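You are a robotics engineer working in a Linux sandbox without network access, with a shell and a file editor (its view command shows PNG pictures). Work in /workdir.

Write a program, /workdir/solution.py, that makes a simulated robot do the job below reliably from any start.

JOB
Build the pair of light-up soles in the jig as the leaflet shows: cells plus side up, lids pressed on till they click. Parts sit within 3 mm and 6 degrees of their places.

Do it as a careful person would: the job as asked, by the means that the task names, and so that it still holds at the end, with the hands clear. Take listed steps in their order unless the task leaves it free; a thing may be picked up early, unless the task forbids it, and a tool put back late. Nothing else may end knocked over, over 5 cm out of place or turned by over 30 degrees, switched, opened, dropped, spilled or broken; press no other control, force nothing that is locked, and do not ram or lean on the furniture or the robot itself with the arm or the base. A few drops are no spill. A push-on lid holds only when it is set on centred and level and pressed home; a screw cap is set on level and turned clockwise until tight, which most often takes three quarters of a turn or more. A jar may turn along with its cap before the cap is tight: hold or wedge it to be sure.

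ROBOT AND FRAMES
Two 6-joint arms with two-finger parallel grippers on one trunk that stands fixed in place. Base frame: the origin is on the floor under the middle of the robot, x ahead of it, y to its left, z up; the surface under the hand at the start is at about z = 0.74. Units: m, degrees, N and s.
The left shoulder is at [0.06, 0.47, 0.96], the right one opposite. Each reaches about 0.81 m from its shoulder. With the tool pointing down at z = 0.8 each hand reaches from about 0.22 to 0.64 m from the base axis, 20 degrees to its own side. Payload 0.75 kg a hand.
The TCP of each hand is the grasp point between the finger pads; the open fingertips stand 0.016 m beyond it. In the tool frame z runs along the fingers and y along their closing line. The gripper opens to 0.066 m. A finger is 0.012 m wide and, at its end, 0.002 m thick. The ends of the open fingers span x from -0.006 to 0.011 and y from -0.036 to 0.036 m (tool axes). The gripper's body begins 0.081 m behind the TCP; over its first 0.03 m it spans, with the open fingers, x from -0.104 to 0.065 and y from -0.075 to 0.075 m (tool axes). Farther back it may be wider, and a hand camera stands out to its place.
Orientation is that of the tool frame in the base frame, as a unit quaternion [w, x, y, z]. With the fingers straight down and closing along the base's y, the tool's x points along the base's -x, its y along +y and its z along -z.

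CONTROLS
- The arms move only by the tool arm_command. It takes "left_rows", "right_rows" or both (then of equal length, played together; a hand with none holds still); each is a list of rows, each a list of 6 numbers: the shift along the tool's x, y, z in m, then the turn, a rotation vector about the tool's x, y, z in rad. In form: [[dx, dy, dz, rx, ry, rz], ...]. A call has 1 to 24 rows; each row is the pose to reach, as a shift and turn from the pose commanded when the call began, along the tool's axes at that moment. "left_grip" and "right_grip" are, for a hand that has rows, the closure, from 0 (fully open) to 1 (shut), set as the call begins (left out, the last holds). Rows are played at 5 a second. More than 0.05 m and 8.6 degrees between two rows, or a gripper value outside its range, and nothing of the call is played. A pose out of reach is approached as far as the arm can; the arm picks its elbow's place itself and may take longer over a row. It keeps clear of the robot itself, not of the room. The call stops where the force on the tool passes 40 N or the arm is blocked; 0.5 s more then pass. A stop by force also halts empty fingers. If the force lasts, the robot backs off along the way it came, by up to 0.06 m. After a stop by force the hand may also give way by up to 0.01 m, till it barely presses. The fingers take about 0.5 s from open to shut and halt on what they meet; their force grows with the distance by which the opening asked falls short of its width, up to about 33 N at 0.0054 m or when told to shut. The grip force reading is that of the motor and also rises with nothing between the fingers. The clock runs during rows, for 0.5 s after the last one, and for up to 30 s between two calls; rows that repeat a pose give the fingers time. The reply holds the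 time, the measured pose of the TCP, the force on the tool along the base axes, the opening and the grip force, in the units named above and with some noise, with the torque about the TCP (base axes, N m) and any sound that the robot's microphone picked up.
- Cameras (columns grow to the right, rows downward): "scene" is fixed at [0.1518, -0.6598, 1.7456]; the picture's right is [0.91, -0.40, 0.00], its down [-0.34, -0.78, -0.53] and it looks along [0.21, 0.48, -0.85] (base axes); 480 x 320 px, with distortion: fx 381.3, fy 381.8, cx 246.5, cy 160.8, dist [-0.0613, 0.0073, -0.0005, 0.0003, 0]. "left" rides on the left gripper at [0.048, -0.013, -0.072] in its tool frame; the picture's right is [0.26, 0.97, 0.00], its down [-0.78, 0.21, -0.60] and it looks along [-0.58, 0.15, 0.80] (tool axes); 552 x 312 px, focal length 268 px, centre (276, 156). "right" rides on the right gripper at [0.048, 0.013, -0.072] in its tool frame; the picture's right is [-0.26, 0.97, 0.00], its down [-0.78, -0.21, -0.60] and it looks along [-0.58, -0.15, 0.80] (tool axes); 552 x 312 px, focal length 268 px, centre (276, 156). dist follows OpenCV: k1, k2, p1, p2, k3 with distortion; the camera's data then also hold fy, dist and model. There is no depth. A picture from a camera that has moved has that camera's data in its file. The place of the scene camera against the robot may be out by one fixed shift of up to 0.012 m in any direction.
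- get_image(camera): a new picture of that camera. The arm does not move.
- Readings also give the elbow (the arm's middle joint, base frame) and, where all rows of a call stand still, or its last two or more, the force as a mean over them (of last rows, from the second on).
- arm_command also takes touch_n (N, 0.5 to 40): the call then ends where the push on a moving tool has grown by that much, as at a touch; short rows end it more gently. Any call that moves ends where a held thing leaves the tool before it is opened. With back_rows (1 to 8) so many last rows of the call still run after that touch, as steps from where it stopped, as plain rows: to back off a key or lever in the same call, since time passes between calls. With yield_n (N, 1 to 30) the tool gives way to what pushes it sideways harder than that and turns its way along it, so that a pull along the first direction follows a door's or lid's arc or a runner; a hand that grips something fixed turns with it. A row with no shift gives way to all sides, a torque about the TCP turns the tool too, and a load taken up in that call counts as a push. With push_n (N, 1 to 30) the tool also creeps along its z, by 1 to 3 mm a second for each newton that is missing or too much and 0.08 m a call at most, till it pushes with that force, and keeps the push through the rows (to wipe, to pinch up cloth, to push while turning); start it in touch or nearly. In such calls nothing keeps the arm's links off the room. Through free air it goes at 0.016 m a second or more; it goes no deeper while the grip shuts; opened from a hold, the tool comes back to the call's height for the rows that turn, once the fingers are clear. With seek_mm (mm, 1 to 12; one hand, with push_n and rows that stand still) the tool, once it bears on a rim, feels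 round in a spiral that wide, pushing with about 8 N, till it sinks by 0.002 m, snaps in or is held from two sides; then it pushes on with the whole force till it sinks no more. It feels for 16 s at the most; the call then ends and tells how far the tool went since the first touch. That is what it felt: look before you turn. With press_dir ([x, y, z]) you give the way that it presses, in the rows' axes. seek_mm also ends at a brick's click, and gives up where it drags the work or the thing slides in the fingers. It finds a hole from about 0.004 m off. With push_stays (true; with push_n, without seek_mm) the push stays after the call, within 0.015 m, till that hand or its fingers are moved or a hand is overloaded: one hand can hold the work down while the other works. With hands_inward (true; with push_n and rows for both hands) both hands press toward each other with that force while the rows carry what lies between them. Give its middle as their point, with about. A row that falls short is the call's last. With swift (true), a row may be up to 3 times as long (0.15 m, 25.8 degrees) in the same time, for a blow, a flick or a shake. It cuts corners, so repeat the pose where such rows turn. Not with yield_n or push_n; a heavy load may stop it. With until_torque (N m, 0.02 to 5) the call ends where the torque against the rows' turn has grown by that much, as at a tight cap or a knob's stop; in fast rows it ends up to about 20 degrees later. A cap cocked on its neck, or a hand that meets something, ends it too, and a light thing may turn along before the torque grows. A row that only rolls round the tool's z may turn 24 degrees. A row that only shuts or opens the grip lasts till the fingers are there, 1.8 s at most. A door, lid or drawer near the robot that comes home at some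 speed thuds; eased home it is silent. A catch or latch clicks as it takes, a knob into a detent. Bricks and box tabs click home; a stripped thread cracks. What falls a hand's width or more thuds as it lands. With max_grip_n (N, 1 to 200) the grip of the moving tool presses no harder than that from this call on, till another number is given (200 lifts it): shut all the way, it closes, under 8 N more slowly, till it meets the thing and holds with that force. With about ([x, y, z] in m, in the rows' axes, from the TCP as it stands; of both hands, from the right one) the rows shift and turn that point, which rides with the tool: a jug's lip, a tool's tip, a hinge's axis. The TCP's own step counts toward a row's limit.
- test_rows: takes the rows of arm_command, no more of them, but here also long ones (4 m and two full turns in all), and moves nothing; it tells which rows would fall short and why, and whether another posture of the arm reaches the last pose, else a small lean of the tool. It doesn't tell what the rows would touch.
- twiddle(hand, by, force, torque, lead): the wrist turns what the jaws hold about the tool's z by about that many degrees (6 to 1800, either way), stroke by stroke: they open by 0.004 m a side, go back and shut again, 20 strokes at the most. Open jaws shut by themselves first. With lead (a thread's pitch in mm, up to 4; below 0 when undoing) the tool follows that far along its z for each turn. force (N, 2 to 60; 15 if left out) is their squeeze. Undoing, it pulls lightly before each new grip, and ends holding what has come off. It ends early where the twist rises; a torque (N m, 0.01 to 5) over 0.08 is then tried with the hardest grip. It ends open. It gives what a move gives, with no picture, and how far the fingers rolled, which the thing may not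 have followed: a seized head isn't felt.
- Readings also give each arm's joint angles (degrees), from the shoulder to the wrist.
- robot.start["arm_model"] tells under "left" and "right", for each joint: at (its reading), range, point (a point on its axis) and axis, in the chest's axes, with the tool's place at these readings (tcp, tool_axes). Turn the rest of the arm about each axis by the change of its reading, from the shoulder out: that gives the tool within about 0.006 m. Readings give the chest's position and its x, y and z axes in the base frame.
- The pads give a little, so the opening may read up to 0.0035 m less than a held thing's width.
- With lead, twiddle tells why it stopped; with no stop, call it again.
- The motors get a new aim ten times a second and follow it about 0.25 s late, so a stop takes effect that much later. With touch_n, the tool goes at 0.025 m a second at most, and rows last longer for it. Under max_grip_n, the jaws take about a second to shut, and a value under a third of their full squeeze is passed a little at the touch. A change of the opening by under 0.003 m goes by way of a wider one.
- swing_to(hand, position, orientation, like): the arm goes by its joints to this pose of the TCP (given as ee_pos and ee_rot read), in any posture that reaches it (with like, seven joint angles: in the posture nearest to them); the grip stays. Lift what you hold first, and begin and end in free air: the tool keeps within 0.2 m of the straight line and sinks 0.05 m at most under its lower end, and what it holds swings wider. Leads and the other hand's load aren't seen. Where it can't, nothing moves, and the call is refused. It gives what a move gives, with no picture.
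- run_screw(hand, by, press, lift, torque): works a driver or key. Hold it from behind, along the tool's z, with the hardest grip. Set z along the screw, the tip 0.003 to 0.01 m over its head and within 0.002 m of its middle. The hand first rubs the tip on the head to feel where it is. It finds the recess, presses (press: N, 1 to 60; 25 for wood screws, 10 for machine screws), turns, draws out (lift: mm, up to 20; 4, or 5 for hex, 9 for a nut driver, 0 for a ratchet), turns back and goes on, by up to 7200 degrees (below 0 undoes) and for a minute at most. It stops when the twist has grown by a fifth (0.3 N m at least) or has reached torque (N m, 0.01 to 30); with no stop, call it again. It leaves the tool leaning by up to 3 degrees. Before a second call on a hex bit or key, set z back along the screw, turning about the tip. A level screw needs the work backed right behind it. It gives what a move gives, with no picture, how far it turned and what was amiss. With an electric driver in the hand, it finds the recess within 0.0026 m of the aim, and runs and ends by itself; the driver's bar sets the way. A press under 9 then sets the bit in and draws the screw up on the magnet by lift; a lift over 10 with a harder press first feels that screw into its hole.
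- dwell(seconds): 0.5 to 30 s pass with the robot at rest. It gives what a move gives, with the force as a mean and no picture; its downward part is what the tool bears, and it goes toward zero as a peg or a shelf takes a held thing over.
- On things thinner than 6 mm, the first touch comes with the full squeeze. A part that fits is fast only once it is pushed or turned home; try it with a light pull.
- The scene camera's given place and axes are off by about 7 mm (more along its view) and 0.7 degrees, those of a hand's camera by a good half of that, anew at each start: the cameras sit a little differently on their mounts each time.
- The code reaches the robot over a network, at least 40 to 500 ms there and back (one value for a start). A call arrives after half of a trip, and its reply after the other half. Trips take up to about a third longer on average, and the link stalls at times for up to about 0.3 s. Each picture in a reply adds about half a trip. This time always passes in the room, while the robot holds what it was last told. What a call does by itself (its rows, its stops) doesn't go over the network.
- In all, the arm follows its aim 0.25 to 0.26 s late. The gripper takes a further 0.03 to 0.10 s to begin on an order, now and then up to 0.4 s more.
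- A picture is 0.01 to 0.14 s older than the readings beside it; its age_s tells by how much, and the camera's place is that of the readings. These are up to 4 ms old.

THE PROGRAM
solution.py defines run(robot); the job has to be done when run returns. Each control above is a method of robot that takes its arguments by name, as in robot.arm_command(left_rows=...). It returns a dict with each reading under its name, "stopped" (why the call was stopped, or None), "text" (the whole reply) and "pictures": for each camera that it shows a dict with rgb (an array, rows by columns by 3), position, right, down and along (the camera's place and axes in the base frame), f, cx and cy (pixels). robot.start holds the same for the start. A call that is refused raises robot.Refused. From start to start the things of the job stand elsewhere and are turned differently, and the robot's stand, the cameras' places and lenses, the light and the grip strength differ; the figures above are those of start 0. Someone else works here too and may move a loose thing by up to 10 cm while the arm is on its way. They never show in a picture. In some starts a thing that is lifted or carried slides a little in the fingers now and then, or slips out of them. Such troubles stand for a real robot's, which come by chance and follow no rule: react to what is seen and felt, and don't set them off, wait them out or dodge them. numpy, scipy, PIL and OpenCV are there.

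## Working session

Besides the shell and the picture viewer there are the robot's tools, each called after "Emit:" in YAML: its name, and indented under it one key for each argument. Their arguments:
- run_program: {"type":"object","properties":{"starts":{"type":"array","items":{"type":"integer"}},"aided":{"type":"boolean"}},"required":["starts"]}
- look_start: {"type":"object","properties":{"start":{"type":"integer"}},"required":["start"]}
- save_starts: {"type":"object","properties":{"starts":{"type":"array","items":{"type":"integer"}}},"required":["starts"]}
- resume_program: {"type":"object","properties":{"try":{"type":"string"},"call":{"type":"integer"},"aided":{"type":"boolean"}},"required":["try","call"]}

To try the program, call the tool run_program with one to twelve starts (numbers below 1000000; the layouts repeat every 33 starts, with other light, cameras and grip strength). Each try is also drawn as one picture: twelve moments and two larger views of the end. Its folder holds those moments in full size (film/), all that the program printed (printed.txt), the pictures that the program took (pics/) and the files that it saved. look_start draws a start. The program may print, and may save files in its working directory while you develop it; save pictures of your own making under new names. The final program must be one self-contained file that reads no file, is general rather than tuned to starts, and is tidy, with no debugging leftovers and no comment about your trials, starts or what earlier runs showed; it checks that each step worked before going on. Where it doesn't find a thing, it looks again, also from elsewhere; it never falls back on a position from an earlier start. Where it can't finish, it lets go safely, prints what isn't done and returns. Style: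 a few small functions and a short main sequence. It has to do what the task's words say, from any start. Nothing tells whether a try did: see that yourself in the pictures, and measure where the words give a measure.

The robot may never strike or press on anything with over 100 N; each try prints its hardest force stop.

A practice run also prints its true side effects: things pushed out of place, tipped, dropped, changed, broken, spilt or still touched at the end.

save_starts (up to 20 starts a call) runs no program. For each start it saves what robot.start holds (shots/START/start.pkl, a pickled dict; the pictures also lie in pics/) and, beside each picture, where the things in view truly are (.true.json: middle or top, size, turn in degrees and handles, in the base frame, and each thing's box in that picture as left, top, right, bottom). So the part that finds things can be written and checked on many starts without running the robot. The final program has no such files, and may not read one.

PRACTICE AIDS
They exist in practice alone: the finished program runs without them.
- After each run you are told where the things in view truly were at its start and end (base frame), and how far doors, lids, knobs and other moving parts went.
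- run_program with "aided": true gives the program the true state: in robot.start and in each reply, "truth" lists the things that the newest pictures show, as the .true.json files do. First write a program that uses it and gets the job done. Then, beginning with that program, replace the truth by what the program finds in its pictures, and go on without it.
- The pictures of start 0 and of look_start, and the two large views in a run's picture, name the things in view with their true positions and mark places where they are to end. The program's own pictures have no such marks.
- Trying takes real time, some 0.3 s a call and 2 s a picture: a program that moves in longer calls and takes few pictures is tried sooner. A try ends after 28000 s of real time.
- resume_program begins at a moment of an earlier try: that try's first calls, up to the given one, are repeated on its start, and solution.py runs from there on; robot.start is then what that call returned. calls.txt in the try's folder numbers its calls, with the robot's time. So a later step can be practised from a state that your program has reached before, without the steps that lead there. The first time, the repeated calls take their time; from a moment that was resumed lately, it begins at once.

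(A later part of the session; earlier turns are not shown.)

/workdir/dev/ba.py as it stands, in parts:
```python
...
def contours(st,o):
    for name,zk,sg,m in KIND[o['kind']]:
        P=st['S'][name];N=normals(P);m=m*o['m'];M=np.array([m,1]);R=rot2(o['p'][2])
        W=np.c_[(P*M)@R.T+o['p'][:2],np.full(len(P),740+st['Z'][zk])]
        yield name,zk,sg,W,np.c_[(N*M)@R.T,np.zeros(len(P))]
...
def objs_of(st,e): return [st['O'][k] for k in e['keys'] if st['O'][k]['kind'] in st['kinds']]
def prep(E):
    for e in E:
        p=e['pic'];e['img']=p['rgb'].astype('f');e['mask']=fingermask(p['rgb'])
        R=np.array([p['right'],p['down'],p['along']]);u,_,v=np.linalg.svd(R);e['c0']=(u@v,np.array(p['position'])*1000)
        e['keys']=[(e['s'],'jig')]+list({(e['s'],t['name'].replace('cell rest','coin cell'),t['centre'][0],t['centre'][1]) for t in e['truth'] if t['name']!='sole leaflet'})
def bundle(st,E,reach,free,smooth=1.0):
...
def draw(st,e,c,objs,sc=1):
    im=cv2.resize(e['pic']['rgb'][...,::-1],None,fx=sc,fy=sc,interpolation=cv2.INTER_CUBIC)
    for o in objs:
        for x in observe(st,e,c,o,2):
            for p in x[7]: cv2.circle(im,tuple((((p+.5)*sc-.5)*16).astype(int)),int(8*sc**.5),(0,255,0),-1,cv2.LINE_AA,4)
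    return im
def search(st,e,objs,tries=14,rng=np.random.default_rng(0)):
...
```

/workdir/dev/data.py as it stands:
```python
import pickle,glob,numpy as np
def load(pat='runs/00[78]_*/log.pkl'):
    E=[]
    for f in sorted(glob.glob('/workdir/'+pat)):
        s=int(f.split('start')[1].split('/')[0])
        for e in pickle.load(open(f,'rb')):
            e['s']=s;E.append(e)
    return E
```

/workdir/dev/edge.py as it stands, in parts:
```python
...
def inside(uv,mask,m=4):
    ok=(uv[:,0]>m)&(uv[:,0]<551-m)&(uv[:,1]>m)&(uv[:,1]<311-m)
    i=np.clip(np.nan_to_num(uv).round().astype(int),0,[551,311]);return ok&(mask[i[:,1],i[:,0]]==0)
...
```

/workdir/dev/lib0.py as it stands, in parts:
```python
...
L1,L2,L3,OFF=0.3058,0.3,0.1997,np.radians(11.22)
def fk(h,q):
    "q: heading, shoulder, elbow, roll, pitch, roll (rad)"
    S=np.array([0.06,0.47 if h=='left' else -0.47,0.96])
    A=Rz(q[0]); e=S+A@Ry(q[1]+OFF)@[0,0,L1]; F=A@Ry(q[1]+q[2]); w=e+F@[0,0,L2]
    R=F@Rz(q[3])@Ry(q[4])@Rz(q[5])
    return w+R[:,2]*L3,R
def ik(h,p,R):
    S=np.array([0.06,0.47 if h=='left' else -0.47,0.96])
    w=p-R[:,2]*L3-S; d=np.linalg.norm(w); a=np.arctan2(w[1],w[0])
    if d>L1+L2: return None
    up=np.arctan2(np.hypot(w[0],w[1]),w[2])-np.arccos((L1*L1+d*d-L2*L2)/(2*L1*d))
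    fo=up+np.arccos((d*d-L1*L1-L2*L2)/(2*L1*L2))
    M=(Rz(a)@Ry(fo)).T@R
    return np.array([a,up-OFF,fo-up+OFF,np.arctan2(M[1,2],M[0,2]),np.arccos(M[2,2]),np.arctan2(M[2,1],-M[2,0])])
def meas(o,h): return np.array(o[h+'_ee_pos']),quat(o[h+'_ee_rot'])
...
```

View /workdir/v/a.png

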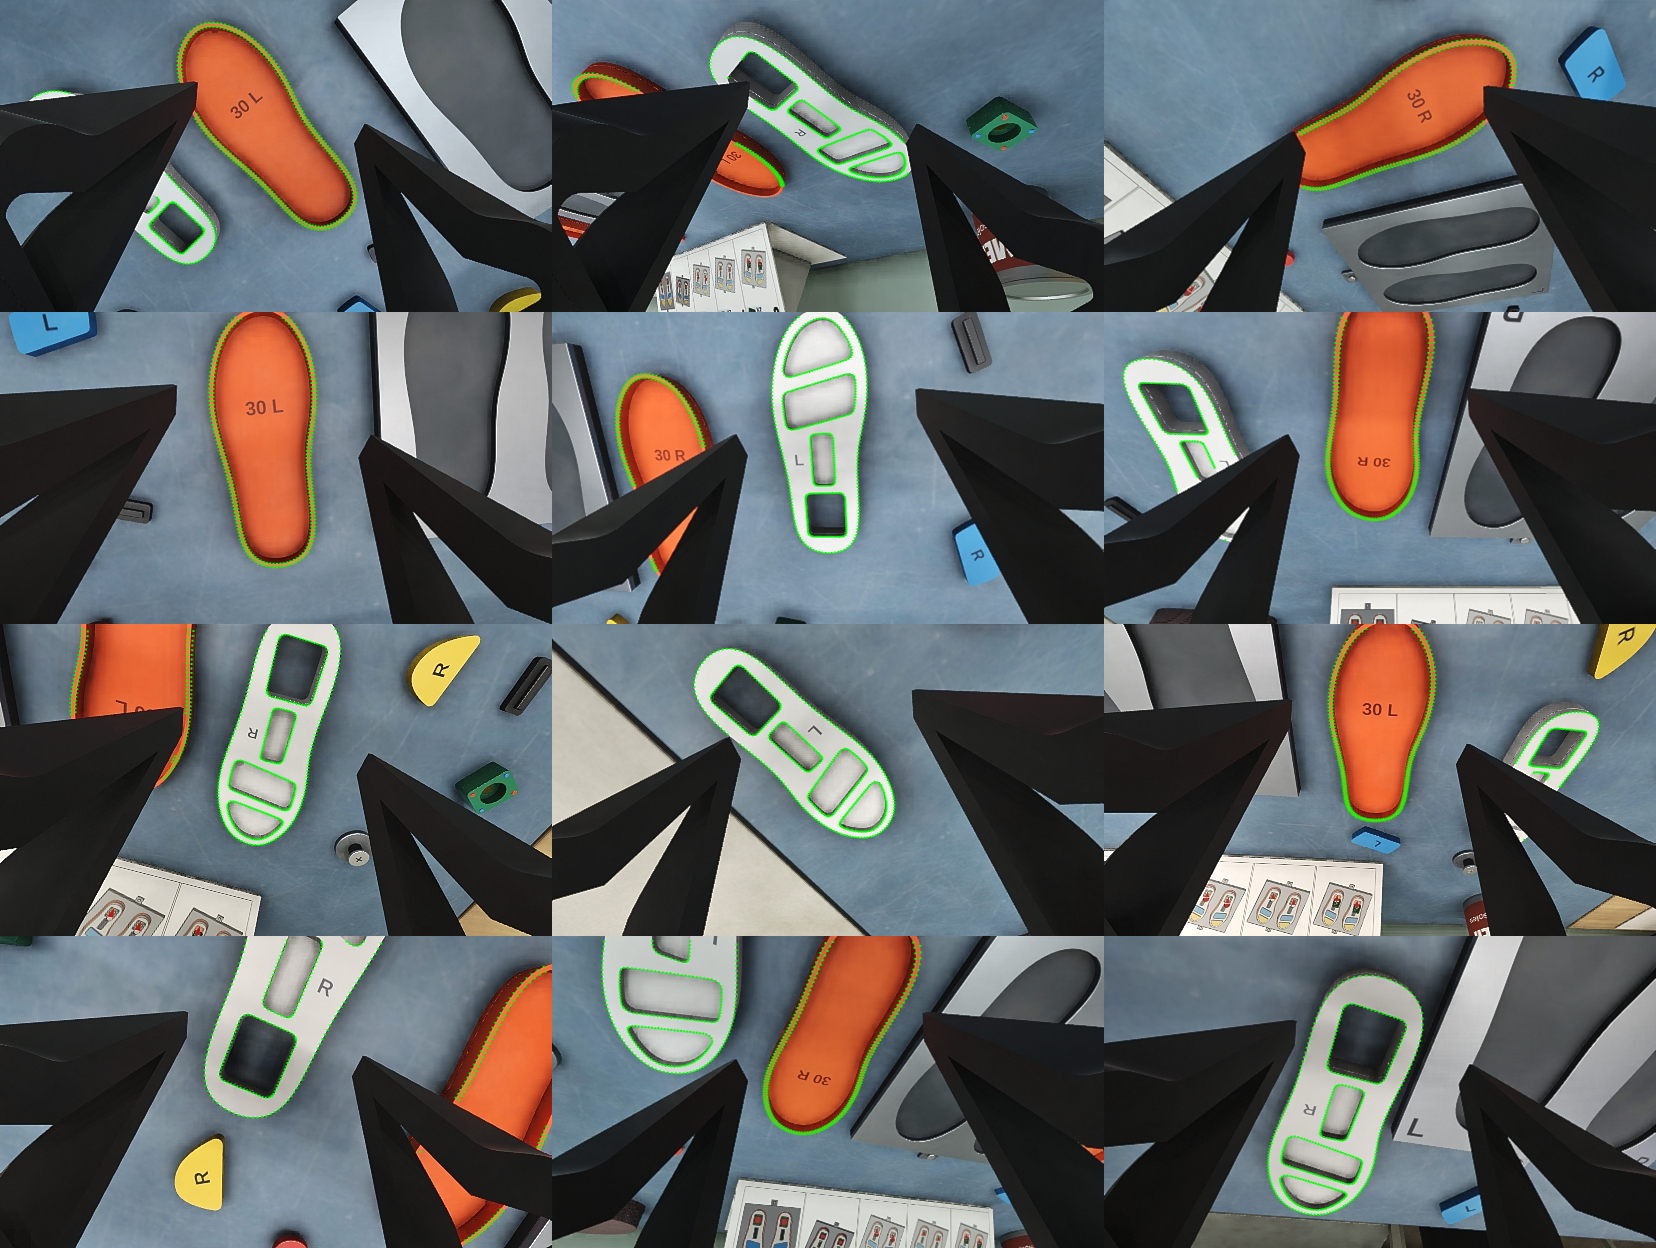

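```bash
cd /workdir && cat > dev/ba2.py <<'EOF'
import sys;sys.path.insert(0,'dev')
from ba import *
E=load();prep(E);st=pickle.load(open('dev/st1.pkl','rb'))
rng=np.random.default_rng(0)
# jig pose per start: score over poses with nominal cameras
def gradmap(e):
    g=cv2.GaussianBlur(e['img'],(0,0),3);return np.sqrt((cv2.Sobel(g,-1,1,0)**2+cv2.Sobel(g,-1,0,1)**2).sum(2))*(cv2.dilate(e['mask'],np.ones((9,9)))==0)
for s in sorted({e['s'] for e in E}):
    L=[e for e in E if e['s']==s and e['name']=='jig'];G=[np.minimum(gradmap(e),60) for e in L];o=st['O'][(s,'jig')];best=(0,)
    for dx in range(-30,31,3):
      for dy in range(-30,31,3):
        for da in (-3,0,3):
            o['p']=o['p0']+[dx,dy,da];W=np.vstack([c[3][::3] for c in contours(st,o)]);sc=0
            for e,g in zip(L,G):
                uv=pix((W-e['c0'][1])@e['c0'][0].T);ok=inside(uv,e['mask']);uv=uv[ok].astype(int);sc+=g[uv[:,1],uv[:,0]].sum()
            if sc>best[0]:best=(sc,o['p'].copy())
    o['p']=best[1];o['p0']=best[1].copy();print(s,best)
for i,e in enumerate(E):
    if e['name']=='jig':
        c,a,b=search(st,e,[st['O'][(e['s'],'jig')]],6)
        if a>0.3*b and a>100: st['C'][i]=c
        print(i,a,b,end='; ')
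C=st['C'];st['C']={i:c for i,c in C.items() if E[i]['name']=='jig'};st['kinds']=['jig']
for r in (5,4,3,2.5): bundle(st,E,r,['plate','pocket'])
C.update(st['C']);st['C']=C;st['kinds']=['jig','outsole','midsole']
for r in (10,8,6,4,3,2.5,2): bundle(st,E,r,list(st['S']) if r<5 else [])
pickle.dump(st,open('dev/st2.pkl','wb'))
L=[i for i in st['C'] if E[i]['name']=='jig'][::5][:9];ims=[draw(st,E[i],st['C'][i],objs_of(st,E[i])) for i in L]
cv2.imwrite('v/a.png',np.vstack([np.hstack(ims[i:i+3]) for i in range(0,9,3)]))
print(st['Z'],{k:np.ptp(v,axis=0) for k,v in st['S'].items()},{k:o['p'] for k,o in st['O'].items() if k[1]=='jig'})
EOF
time python3 dev/ba2.py
```

```text
0 (np.float32(80758.32), array([384., -24., -93.]))
1 (np.float32(66440.97), array([442., 127., -93.]))
2 (np.float32(63607.31), array([439., -72., -90.]))
6 (np.float32(38404.688), array([482.,  77., -90.]))
7 (np.float32(41233.957), array([487.,  70., -90.]))
12 (np.float32(42709.793), array([483.,  70., -90.]))
22 (np.float32(19896.17), array([484., 194., -93.]))
0 288 395; 1 336 387; 2 329 385; 3 282 378; 4 285 342; 5 297 396; 6 279 387; 12 281 408; 13 243 341; 14 247 391; 15 249 373; 16 256 388; 17 336 423; 18 291 395; 24 217 319; 25 266 355; 26 248 333; 27 284 379; 28 277 389; 29 273 385; 30 244 349; 35 324 417; 36 291 398; 37 234 289; 38 238 293; 39 292 379; 40 310 408; 41 267 369; 47 271 363; 48 159 245; 49 224 300; 50 206 266; 51 208 308; 52 231 365; 53 137 222; 59 288 418; 60 300 433; 61 264 325; 62 280 423; 63 301 399; 64 292 392; 65 293 403; 70 157 207; 71 229 320; 72 265 370; 73 321 422; 90 196 307; 91 236 340; 92 230 273; 93 273 347; 113 247 370; 114 273 360; 115 252 350; 116 237 355; 151 189 308; 152 270 344; 153 243 380; 154 245 346; 177 245 360; 178 222 294; 179 271 348; 180 228 319; 199 248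 332; 200 242 348; 201 263 362; 202 259 365; 223 248 346; 224 213 288; 225 260 356; 226 231 363; reach 5 {'plate': 0.24, 'pocket': 0.54} df 0.0
reach 4 {'plate': 0.2, 'pocket': 0.23} df -0.0
reach 3 {'plate': 0.12, 'pocket': 0.13} df -0.0
reach 2.5 {'plate': 0.12, 'pocket': 0.12} df -0.0
reach 10 {'plate': 0.14, 'pocket': 0.13, 'out': 0.73, 'outI': 0.86, 'mid': 0.09, 'ballP': 0.11, 'heelP': 0.16, 'shankP': 0.12, 'toeP': 0.09} df -0.0
reach 8 {'plate': 0.15, 'pocket': 0.14, 'out': 0.15, 'outI': 0.17, 'mid': 0.1, 'ballP': 0.11, 'heelP': 0.15, 'shankP': 0.11, 'toeP': 0.09} df -0.0
reach 6 {'plate': 0.13, 'pocket': 0.13, 'out': 0.12, 'outI': 0.12, 'mid': 0.09, 'ballP': 0.11, 'heelP': 0.14, 'shankP': 0.1, 'toeP': 0.09} df 0.0
reach 4 {'plate': 0.13, 'pocket': 0.13, 'out': 0.11, 'outI': 0.12, 'mid': 0.09, 'ballP': 0.11, 'heelP': 0.14, 'shankP': 0.1, 'toeP': 0.09} df 0.0
reach 3 {'plate': 0.12, 'pocket': 0.13, 'out': 0.11, 'outI': 0.11, 'mid': 0.09, 'ballP': 0.11, 'heelP': 0.14, 'shankP': 0.1, 'toeP': 0.09} df 0.0
reach 2.5 {'plate': 0.12, 'pocket': 0.12, 'out': 0.11, 'outI': 0.11, 'mid': 0.09, 'ballP': 0.11, 'heelP': 0.14, 'shankP': 0.1, 'toeP': 0.09} df -0.0
reach 2 {'plate': 0.12, 'pocket': 0.12, 'out': 0.1, 'outI': 0.11, 'mid': 0.09, 'ballP': 0.1, 'heelP': 0.14, 'shankP': 0.1, 'toeP': 0.09} df -0.0
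{'zout': np.float64(13.99998335250775), 'zmid': np.float64(18.07590008605642), 'zjig': np.float64(12.825956067990766), 'zcush': 9, 'zlight': 16, 'zshank': 7, 'zrib': 9, 'zlid': 9.5, 'zcell': 19.2, 'zrest': 4} {'out': array([ 78.05, 194.21]), 'mid': array([ 70.58, 186.58]), 'toeP': array([50.15, 36.84]), 'ballP': array([54.43, 37.85]), 'shankP': array([17.67, 41.41]), 'heelP': array([32.36, 38.33]), 'toe': array([48.51, 34.67]), 'ball': array([51.89, 34.35]), 'outI': array([ 72.28, 188.14]), 'pocket': array([ 79.98, 195.75]), 'plate': array([223.65, 229.88]), 'light': array([31., 37.]), 'well': array([22., 22.]), 'shank': array([16., 40.]), 'rib': array([ 5., 32.]), 'lid': array([26., 26.]), 'cell': array([20., 20.]), 'rest': array([40., 40.])} {(0, 'jig'): array([384.88, -24.94, -90.07]), (1, 'jig'): array([435.24, 125.11, -90.09]), (2, 'jig'): array([434.73, -75.18, -90.04]), (12, 'jig'): array([484.87,  74.76, -90.06]), (22, 'jig'): array([486.94, 177.07, -94.15]), (6, 'jig'): array([484.29,  75.13, -90.1 ]), (7, 'jig'): array([485.16,  74.91, -89.97])}
real	2m3.175s
user	1m56.777s
sys	0m2.220s
```

View /workdir/v/a.png

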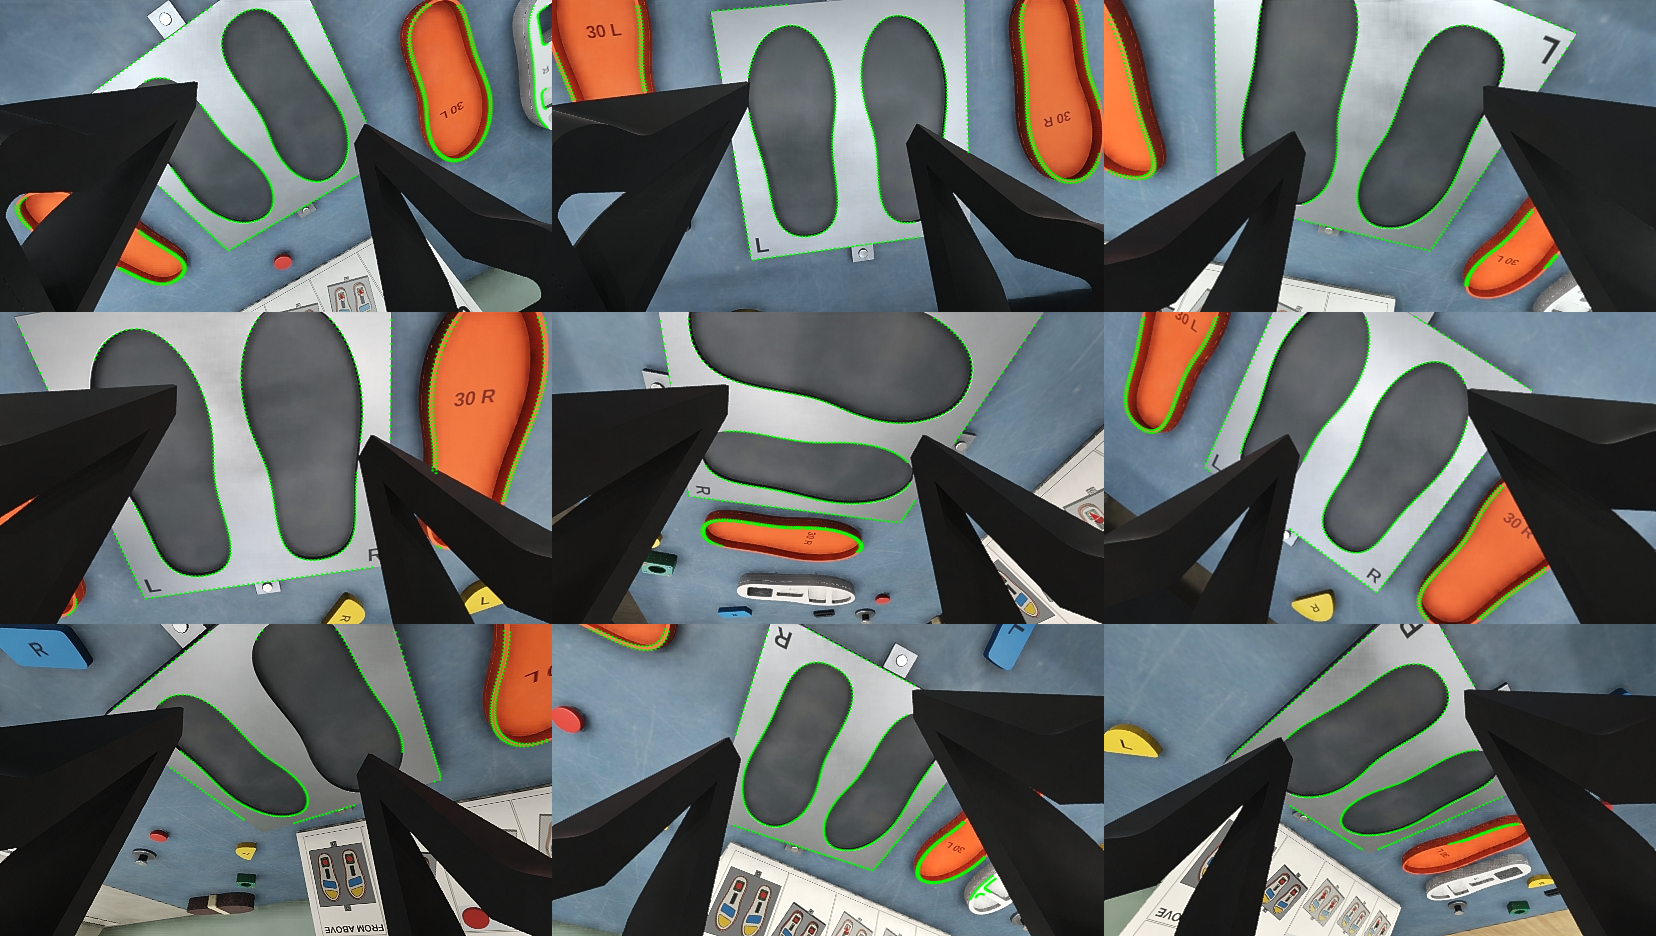

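```bash
cd /workdir && cat > dev/err.py <<'EOF'
import sys;sys.path.insert(0,'dev')
from ba import *
from lib0 import ik,fk,meas
E=load();st=pickle.load(open('dev/st2.pkl','rb'));prep(E)
D={}
for i,c in sorted(st['C'].items()):
    e=E[i]
    if e['s']==22 and e['name']=='jig': continue
    p,R=meas(e['o'],e['h']);q=ik(e['h'],p,R)
    R0,t0=e['c0'];dR=c[0].T@R0 # world rotation nominal->true
    ptrue=c[1]+dR@(p*1000-t0)
    D.setdefault((e['s'],e['h']),[]).append((q,Rot.from_matrix(dR).as_rotvec(),ptrue-p*1000,R,p,e['name']))
pickle.dump(D,open('dev/err.pkl','wb'))
for k in list(D)[:5]:
    print(k)
    for q,w,d,R,p,n in D[k]: print(np.degrees(q).round(0),'w',np.degrees(w),'wt',np.degrees(R.T@w),'d',d.round(1),'dt',(R.T@d).round(1))
EOF
python3 dev/err.py
```

```text
(0, 'left')
[-61.  53.  32.   3. 108. -11.] w [-0.09 -0.83  3.68] wt [ 0.21 -0.25 -3.76] d [-3.6 -1.5  7.9] dt [ 2.8 -3.  -7.8]
[-61.  20.  97.   4.  54. -14.] w [-0.85  0.55  3.62] wt [ 0.33 -0.22 -3.74] d [-4.2 -0.7  7. ] dt [ 1.  -3.5 -7.3]
[-47.  20.  98. -14.  51.  32.] w [-0.36  1.23  3.45] wt [ 0.37 -0.28 -3.65] d [-3.3  1.4  6.2] dt [ 0.8 -3.2 -6.3]
[-54.  41.  62.   8.  64. 139.] w [-0.87  0.71  3.69] wt [ 0.03 -0.25 -3.84] d [1.  1.  7.6] dt [ 2.8 -0.8 -7.2]
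[ -52.   42.   56.  -12.   66. -136.] w [0.06 1.24 3.44] wt [-0.01 -0.17 -3.65] d [ 1.4 -2.1  8. ] dt [ 4.6 -1.9 -6.7]
[-61.  34.  74.  26.  55. 131.] w [-1.72  0.66  3.43] wt [-0.   -0.24 -3.89] d [0.7 0.4 8.3] dt [ 4.3 -1.4 -7.1]
[-55.  47.  48.   2.  95.  20.] w [-0.04 -0.47  3.73] wt [ 0.2  -0.26 -3.74] d [-2.9 -0.1  8. ] dt [ 2.  -3.  -7.7]
[ -36.   21.  103.   -1.   29. -158.] w [-1.15  1.23  3.26] wt [-0.08 -0.27 -3.66] d [ 1.5 -1.2  7.3] dt [ 4.8 -1.7 -5.6]
[ -30.   21.  103.  -13.   30. -169.] w [-1.06  1.57  3.14] wt [-0.09 -0.42 -3.64] d [1.6 0.5 6.7] dt [ 4.  -0.5 -5.5]
[-28.  18. 110.   5.  43. -30.] w [-0.8  -0.07  3.54] wt [ 0.16 -0.15 -3.63] d [-3.  -3.7  5.7] dt [ 1.9 -3.8 -6. ]
[-11.  16. 115. -17.  38.  60.] w [-0.9   1.01  3.3 ] wt [ 0.38 -0.13 -3.55] d [-3.7  0.6  5. ] dt [ 0.9 -2.7 -5.6]
(0, 'right')
[ 50.  34.  82.  22.  41. 114.] w [0.05 0.33 0.3 ] wt [ 0.41  0.15 -0.1 ] d [-2.2  3.2 -3.5] dt [ 1.6 -2.2  4.4]
[ 62.  20. 105.  -7.  38.  27.] w [0.15 0.21 0.06] wt [-0.25  0.07  0.03] d [ 3.  -2.4 -5.4] dt [ 0.9 -4.   5.2]
[ 59.  55.  31.   2. 105.  26.] w [0.55 0.9  0.8 ] wt [-0.79  0.41 -0.99] d [-0.2 -4.8 -3.3] dt [ 2.1 -3.7  4. ]
[59. 42. 63.  0. 79. 27.] w [0.45 0.75 0.48] wt [-0.75  0.38 -0.54] d [ 0.4 -3.9 -4.1] dt [ 1.5 -3.4  4.3]
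[59. 42. 56. -1. 90. 12.] w [0.51 0.88 0.58] wt [-0.92  0.18 -0.71] d [ 0.9 -4.1 -4.1] dt [ 1.9 -3.2  4.5]
[ 55.  46.  51.   2.  68. 154.] w [-0.07  0.83  0.54] wt [ 0.92 -0.17 -0.33] d [-2.2  1.9 -3.9] dt [ 0.5 -2.8  3.9]
[ 52.  15. 105.  10.  47. -10.] w [0.57 0.4  0.23] wt [-0.69 -0.23 -0.1 ] d [ 2.2 -0.9 -4.8] dt [ 0.7 -2.8  4.5]
[ -2.  24.  96.  -6.  68. -38.] w [ 1.14 -0.    0.78] wt [-0.75 -0.69 -0.93] d [ 0.5 -2.8 -5.8] dt [ 0.4 -2.6  5.9]
[ -2.  34.  79.   0.  66. 161.] w [0.79 0.35 0.89] wt [ 0.88 -0.11 -0.87] d [-0.3  4.7 -5.2] dt [ 0.9 -4.6  5.2]
[ 30.  15. 111.  -0.  54. -57.] w [1.09 0.51 0.13] wt [-0.57 -1.06 -0.13] d [ 2.3 -1.1 -5.8] dt [ 0.9 -2.3  5.8]
[ 30.   8. 124.   5.  41. -41.] w [0.56 0.38 0.2 ] wt [-0.6  -0.37 -0.11] d [ 3.  -1.3 -4.9] dt [ 0.7 -3.   5. ]
(1, 'left')
[-44.  38.  67.  -6.  82. -12.] w [ 1.03 -2.43 -2.92] wt [-2.54 -1.38  2.68] d [ 2.9 -1.5 -8.2] dt [-4.5  0.7  7.5]
[-44.  39.  71.   6.  59. 154.] w [ 1.52 -2.49 -3.24] wt [1.52 1.82 3.66] d [-4.1 -4.3 -5.9] dt [-3.6  5.4  5.2]
[-44.  32.  79.  -0.  73.  11.] w [ 1.12 -2.25 -3.24] wt [-2.65 -0.33  3.12] d [ 3.7 -3.7 -6.7] dt [-5.5  0.9  6.4]
[ -41.   42.   61.   -7.   66. -160.] w [ 1.55 -2.68 -2.78] wt [ 2.44 -0.07  3.37] d [-4.6 -1.4 -7.4] dt [-2.8  4.2  7.2]
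[-38.  21.  90.  -1.  68.  48.] w [ 1.42 -2.35 -3.24] wt [-2.37  1.22  3.3 ] d [ 2.2 -5.4 -6.3] dt [-5.4  1.7  6.4]
[-50.  29.  73.  -1.  83. -26.] w [ 0.92 -2.45 -2.89] wt [-2.06 -1.95  2.68] d [ 4.  -1.5 -7. ] dt [-4.9  0.   6.6]
[-36.  23.  95.  -5.  58.  55.] w [ 1.45 -2.37 -3.4 ] wt [-2.03  1.33  3.66] d [ 1.6 -5.9 -6.1] dt [-5.2  1.3  6.8]
[-17.   5. 126.  -4.  45.  44.] w [ 1.63 -1.56 -3.95] wt [-1.88  0.55  4.1 ] d [ 4.2 -2.2 -5.2] dt [-3.7  2.4  5.5]
[-24.   3. 129.  13.  22. 161.] w [ 2.   -1.8  -3.99] wt [0.43 1.29 4.62] d [-2.1 -6.  -4.4] dt [-2.2  6.4  3.7]
[  17.   36.   78.  -18.   42. -169.] w [ 3.08 -0.28 -3.39] wt [1.19 0.33 4.42] d [-1.3 -4.5 -6.4] dt [-5.1  2.6  5.4]
[  6.  40.  68.  14.  53. 158.] w [ 2.61 -0.38 -3.65] wt [0.83 1.7  4.08] d [ 0.  -3.1 -4. ] dt [-2.4  3.2  3. ]
(1, 'right')
[ 56.  38.  65.  -2.  66. -16.] w [-0.73 -0.14  3.85] wt [-0.34  0.35 -3.9 ] d [ 1.6 -2.2 -0.9] dt [ 1.8 -2.1  0.7]
[ 54.  51.  44.   4.  76. -21.] w [-0.3  -0.06  3.9 ] wt [-0.48  0.3  -3.87] d [ 1.7 -1.9 -1.1] dt [ 1.5 -2.1  0.9]
[58. 37. 74. -2. 50. -4.] w [-0.95 -0.62  3.79] wt [-0.26  0.38 -3.93] d [ 1.9 -2.7 -1. ] dt [ 1.8 -2.9  0.6]
[62. 49. 53. -7. 66. 23.] w [-0.97 -0.48  3.79] wt [ 0.07  0.17 -3.94] d [ 2.1 -2.6 -1.7] dt [ 0.5 -3.3  1.7]
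[  52.   56.   33.    2.   61. -169.] w [-2.   -1.6   3.21] wt [-0.73 -0.6  -3.99] d [ 1.2 -2.  -1.6] dt [-1.1  2.5  0.9]
[ 55.  50.  42.   3.  85. -13.] w [-0.19  0.18  3.87] wt [-0.33  0.38 -3.85] d [ 1.6 -1.9 -0.6] dt [ 1.1 -2.3  0.5]
[ 55.  54.  42.   3.  79. -13.] w [-0.21  0.08  3.9 ] wt [-0.4   0.32 -3.88] d [ 2.  -1.9 -0.9] dt [ 1.1 -2.6  0.7]
[  36.   21.  101.  -15.   37. -140.] w [-2.31 -0.    3.3 ] wt [-0.77 -0.45 -3.92] d [-0.2 -2.7 -0.6] dt [-0.7  2.7  0.3]
[ 46.  17. 117. -20.  30.  54.] w [-1.43 -0.38  3.66] wt [ 0.12  0.03 -3.95] d [ 1.7 -3.4 -0.4] dt [-1.  -3.6  0.6]
[  48.   38.   70.   -3.   54. -166.] w [-1.8  -0.66  3.54] wt [-0.68 -0.58 -3.92] d [ 0.6 -3.1 -1.3] dt [-1.6  2.9  0.8]
[55. 37. 74. -2. 66. 42.] w [-0.38  0.01  3.86] wt [ 0.13  0.14 -3.87] d [ 2.1 -2.8 -0.7] dt [-1.3 -3.2  0.7]
(2, 'left')
[ -57.   57.   33.    0.   63. -168.] w [ 1.61 -1.16 -0.46] wt [ 1.26 -1.01  1.24] d [ 0.3 -2.8 -4.3] dt [0.6 1.2 5. ]
[-59.  56.  43.   0.  73. -20.] w [ 1.19 -1.32 -0.82] wt [-1.63 -0.23  1.05] d [ 0.6 -0.3 -3.8] dt [-0.1  0.3  3.9]
[-61.  37.  71.   4.  58. -16.] w [ 1.07 -1.29 -1.1 ] wt [-1.35 -0.09  1.49] d [ 1.  -0.8 -3.8] dt [-0.3  0.2  4. ]
[-55.  39.  72.  -2.  52.  23.] w [ 1.14 -1.12 -1.19] wt [-0.96  0.73  1.58] d [-0.3 -1.6 -4.6] dt [-0.1 -1.1  4.7]
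[-60.  48.  54.   2.  65. -16.] w [ 1.1  -1.31 -0.97] wt [-1.46 -0.15  1.31] d [ 1.1 -0.6 -3.8] dt [-0.4  0.4  4. ]
[-66.  54.  43.   8.  77. -42.] w [ 1.01 -1.59 -0.68] wt [-1.47 -1.02  0.91] d [ 1.4 -0.2 -3.1] dt [-0.8  0.3  3.3]
[ -54.   59.   39.  -10.   57. -143.] w [ 1.65 -1.12 -0.85] wt [ 0.68 -1.47  1.44] d [-1.1 -3.  -5.3] dt [0.4 1.8 5.8]
[ -33.   32.   84.  -25.   49. -137.] w [ 1.73 -0.56 -1.56] wt [ 0.61 -1.51  1.75] d [-3.  -3.1 -5.6] dt [-1.1  3.2  6.1]
[-42.  33.  80.   9.  57. 129.] w [ 1.73 -0.68 -1.14] wt [1.35 0.77 1.53] d [ 1.3 -1.2 -3.2] dt [0.4 1.2 3.4]
[-33.  30.  84.  -6.  72. -34.] w [ 1.45 -0.72 -1.32] wt [-1.57 -0.78  1.13] d [-0.8  1.7 -4.2] dt [0.1 1.8 4.2]
[ -30.   25.   93.   -6.   45. -156.] w [ 1.77 -0.38 -1.39] wt [ 0.93 -1.06  1.8 ] d [-0.7 -2.2 -4.9] dt [-0.2  2.2  5. ]
```

```bash
cd /workdir && cat > dev/err2.py <<'EOF'
import sys;sys.path.insert(0,'dev')
from lib0 import *
import pickle
from scipy.optimize import least_squares
np.set_printoptions(precision=2,suppress=True,linewidth=200)
D=pickle.load(open('dev/err.pkl','rb'))
def res(x,h,L,g=None):
    r=[]
    for q,w,d,R,p,n in L:
        dq=np.radians(x[:6]).copy()
        if g is not None:
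            a=np.sin(q[1]+OFF);b=np.sin(q[1]+q[2]);c=np.hypot(R[0,2],R[1,2])*np.sign(R[0,2]*np.cos(q[0])+R[1,2]*np.sin(q[0]))
            dq[1]+=np.radians(g[0]*a+g[1]*b+g[2]*c);dq[2]+=np.radians(g[3]*b+g[4]*c);dq[4]+=np.radians(g[5]*c)
        p2,R2=fk(h,q+dq)
        p2=p2+R2@x[6:9]/1000;R2=R2@Rot.from_rotvec(np.radians(x[9:12])).as_matrix()
        r.append(np.r_[(p2-p)*1000-d,np.degrees(Rot.from_matrix(R2@R.T@Rot.from_rotvec(-w).as_matrix()).as_rotvec())*3])
    return np.array(r)
K=list(D)
for g in (None,'fit'):
    if g:
        f=lambda y:np.concatenate([np.r_[res(y[6+12*i:18+12*i],k[1],D[k],y[:6]).ravel(),y[12+12*i:15+12*i]/10,y[15+12*i:18+12*i]*1.5] for i,k in enumerate(K)])
        sp=np.zeros((len(f(np.zeros(6+12*len(K)))),6+12*len(K)),bool);sp[:,:6]=1;r0=0
        for i,k in enumerate(K): n=6*len(D[k])+6;sp[r0:r0+n,6+12*i:18+12*i]=1;r0+=n
        y=least_squares(f,np.r_[np.zeros(6),np.concatenate(X)],jac_sparsity=sp,max_nfev=15).x;g=y[:6];print('g',g)
    X=[]
    for k in K:
        x=least_squares(lambda x:np.r_[res(x,k[1],D[k],g).ravel(),x[6:9]/10,x[9:]*1.5],np.zeros(12)).x;X.append(x)
        print(k,len(D[k]),x[:6],x[6:9],x[9:],'rms',res(x,k[1],D[k],g).std(0)/[1,1,1,3,3,3])
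    print(np.std(X,0),np.mean(X,0))
EOF
python3 dev/err2.py
```

```text
(0, 'left') 11 [-0.12  0.02 -0.43 -0.04  0.43 -3.79] [ 2.73 -2.12 -5.03] [ 0.14 -0.23 -0.  ] rms [0.42 0.14 0.46 0.07 0.06 0.07]
(0, 'right') 11 [-0.33 -0.09 -0.15  0.98  0.43 -1.16] [ 0.89 -3.36  6.26] [ 0.05 -0.27 -0.  ] rms [0.29 0.31 0.48 0.09 0.06 0.22]
(1, 'left') 11 [-1.06 -0.23  0.63  2.57 -1.27  1.31] [-3.89  1.06  4.89] [-0.04  0.02  0.  ] rms [0.85 0.99 0.65 0.12 0.06 0.17]
(1, 'right') 11 [-0.21  0.05 -0.03 -0.14  0.44 -4.05] [-0.53 -0.35  0.34] [-0.36 -0.17  0.  ] rms [0.22 0.41 0.34 0.04 0.05 0.02]
(2, 'left') 11 [-0.61  0.01 -0.48  1.82  0.89 -0.07] [-0.27  0.3   6.54] [ 0.1  -0.16  0.  ] rms [0.51 0.4  0.21 0.05 0.06 0.05]
(2, 'right') 11 [-1.58  0.75 -2.39  2.23  4.67 -3.58] [-5.33  0.79  3.83] [-0.23 -0.35 -0.  ] rms [1.09 2.54 0.89 0.22 0.2  0.19]
(12, 'left') 8 [-0.82 -0.11  0.4   2.34 -0.58 -2.13] [ 0.21  0.33 -3.78] [-0.23  0.1   0.  ] rms [0.17 0.5  0.51 0.09 0.08 0.04]
(12, 'right') 8 [ 0.66 -0.25  0.25 -1.12 -0.82  2.36] [-1.32 -0.54  4.07] [ 0.47 -0.2  -0.  ] rms [0.29 0.42 0.23 0.05 0.08 0.03]
(22, 'left') 2 [ 0.24  0.06  2.29 -2.53 -5.59 -4.74] [  1.36  -3.7  -12.78] [ 0.1  -0.05  0.  ] rms [0.04 0.04 0.37 0.01 0.02 0.18]
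(22, 'right') 4 [-0.27 -0.34  0.19  0.75  0.03  1.42] [-2.51 -2.26  7.5 ] [-0.55  0.02  0.  ] rms [0.56 0.41 0.3  0.33 0.17 0.14]
(6, 'left') 8 [ 0.91 -0.01  0.02 -2.42  0.47 -1.86] [ 6.2   2.24 -9.06] [-0.26 -0.29  0.  ] rms [0.55 0.23 0.31 0.06 0.12 0.08]
(6, 'right') 7 [ 0.53  0.31 -0.95 -1.46  1.13 -0.34] [-0.79 -2.81 -4.02] [ 0.2 -0.1 -0. ] rms [0.3  0.37 0.47 0.05 0.06 0.24]
(7, 'left') 6 [ 1.21 -0.18  0.41 -3.05  0.11  0.52] [ 0.22  0.73 -9.  ] [-0.33  0.25 -0.  ] rms [0.36 0.28 0.49 0.11 0.03 0.05]
(7, 'right') 8 [-0.05 -0.6   0.89  0.88 -1.36  1.03] [ 0.28  1.9  -2.51] [-0.32 -0.69 -0.  ] rms [0.77 0.57 0.29 0.05 0.08 0.06]
[0.75 0.3  1.   1.84 2.08 2.23 2.68 1.88 6.38 0.27 0.22 0.  ] [-0.11 -0.04  0.05  0.06 -0.07 -1.08 -0.2  -0.56 -0.91 -0.09 -0.15 -0.  ]
g [-0.09  0.04 -0.2   0.09  0.37 -0.1 ]
(0, 'left') 11 [-0.12  0.09 -0.63 -0.05  0.48 -3.79] [ 2.88 -2.11 -4.92] [ 0.14 -0.22  0.  ] rms [0.43 0.12 0.42 0.07 0.05 0.07]
(0, 'right') 11 [-0.34 -0.09 -0.29  0.99  0.51 -1.17] [ 0.92 -3.27  6.73] [ 0.05 -0.27  0.  ] rms [0.25 0.36 0.45 0.09 0.05 0.22]
(1, 'left') 11 [-1.06 -0.18  0.47  2.57 -1.22  1.31] [-3.69  1.04  5.02] [-0.04  0.03  0.  ] rms [0.84 1.01 0.69 0.12 0.07 0.17]
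(1, 'right') 11 [-0.21  0.13 -0.23 -0.14  0.49 -4.05] [-0.44 -0.37  0.46] [-0.36 -0.16 -0.  ] rms [0.22 0.39 0.38 0.05 0.06 0.02]
(2, 'left') 11 [-0.61  0.06 -0.65  1.82  0.93 -0.07] [-0.19  0.3   6.73] [ 0.1  -0.16 -0.  ] rms [0.54 0.41 0.26 0.05 0.06 0.05]
(2, 'right') 11 [-1.58  0.77 -2.53  2.24  4.73 -3.57] [-5.19  0.7   4.06] [-0.22 -0.35  0.  ] rms [1.04 2.52 0.8  0.23 0.19 0.2 ]
(12, 'left') 8 [-0.82 -0.07  0.24  2.34 -0.54 -2.13] [ 0.32  0.28 -3.52] [-0.22  0.11 -0.  ] rms [0.19 0.5  0.5  0.09 0.08 0.04]
(12, 'right') 8 [ 0.66 -0.23  0.1  -1.11 -0.78  2.35] [-1.28 -0.57  4.39] [ 0.48 -0.19  0.  ] rms [0.28 0.43 0.29 0.06 0.08 0.03]
(22, 'left') 2 [ 0.24  0.15  2.21 -2.53 -5.67 -4.73] [  1.24  -3.75 -13.27] [ 0.1  -0.07 -0.  ] rms [0.04 0.04 0.38 0.01 0.02 0.18]
(22, 'right') 4 [-0.27 -0.28  0.02  0.75  0.08  1.41] [-2.45 -2.27  7.71] [-0.55  0.02  0.  ] rms [0.56 0.48 0.3  0.32 0.17 0.14]
(6, 'left') 8 [ 0.92  0.04 -0.14 -2.42  0.51 -1.85] [ 6.21  2.26 -8.92] [-0.26 -0.29 -0.  ] rms [0.49 0.23 0.3  0.07 0.12 0.08]
(6, 'right') 7 [ 0.53  0.37 -1.12 -1.46  1.17 -0.33] [-0.78 -2.85 -3.84] [ 0.2 -0.1 -0. ] rms [0.31 0.41 0.47 0.05 0.06 0.24]
(7, 'left') 6 [ 1.21 -0.16  0.26 -3.05  0.16  0.52] [ 0.21  0.77 -8.7 ] [-0.33  0.25  0.  ] rms [0.31 0.23 0.47 0.11 0.04 0.05]
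(7, 'right') 8 [-0.05 -0.55  0.73  0.88 -1.31  1.04] [ 0.31  1.84 -2.2 ] [-0.31 -0.68 -0.  ] rms [0.76 0.58 0.29 0.05 0.08 0.06]
[0.75 0.3  1.01 1.84 2.1  2.23 2.65 1.88 6.5  0.27 0.22 0.  ] [-0.11  0.   -0.11  0.06 -0.03 -1.08 -0.14 -0.57 -0.73 -0.09 -0.15 -0.  ]
```

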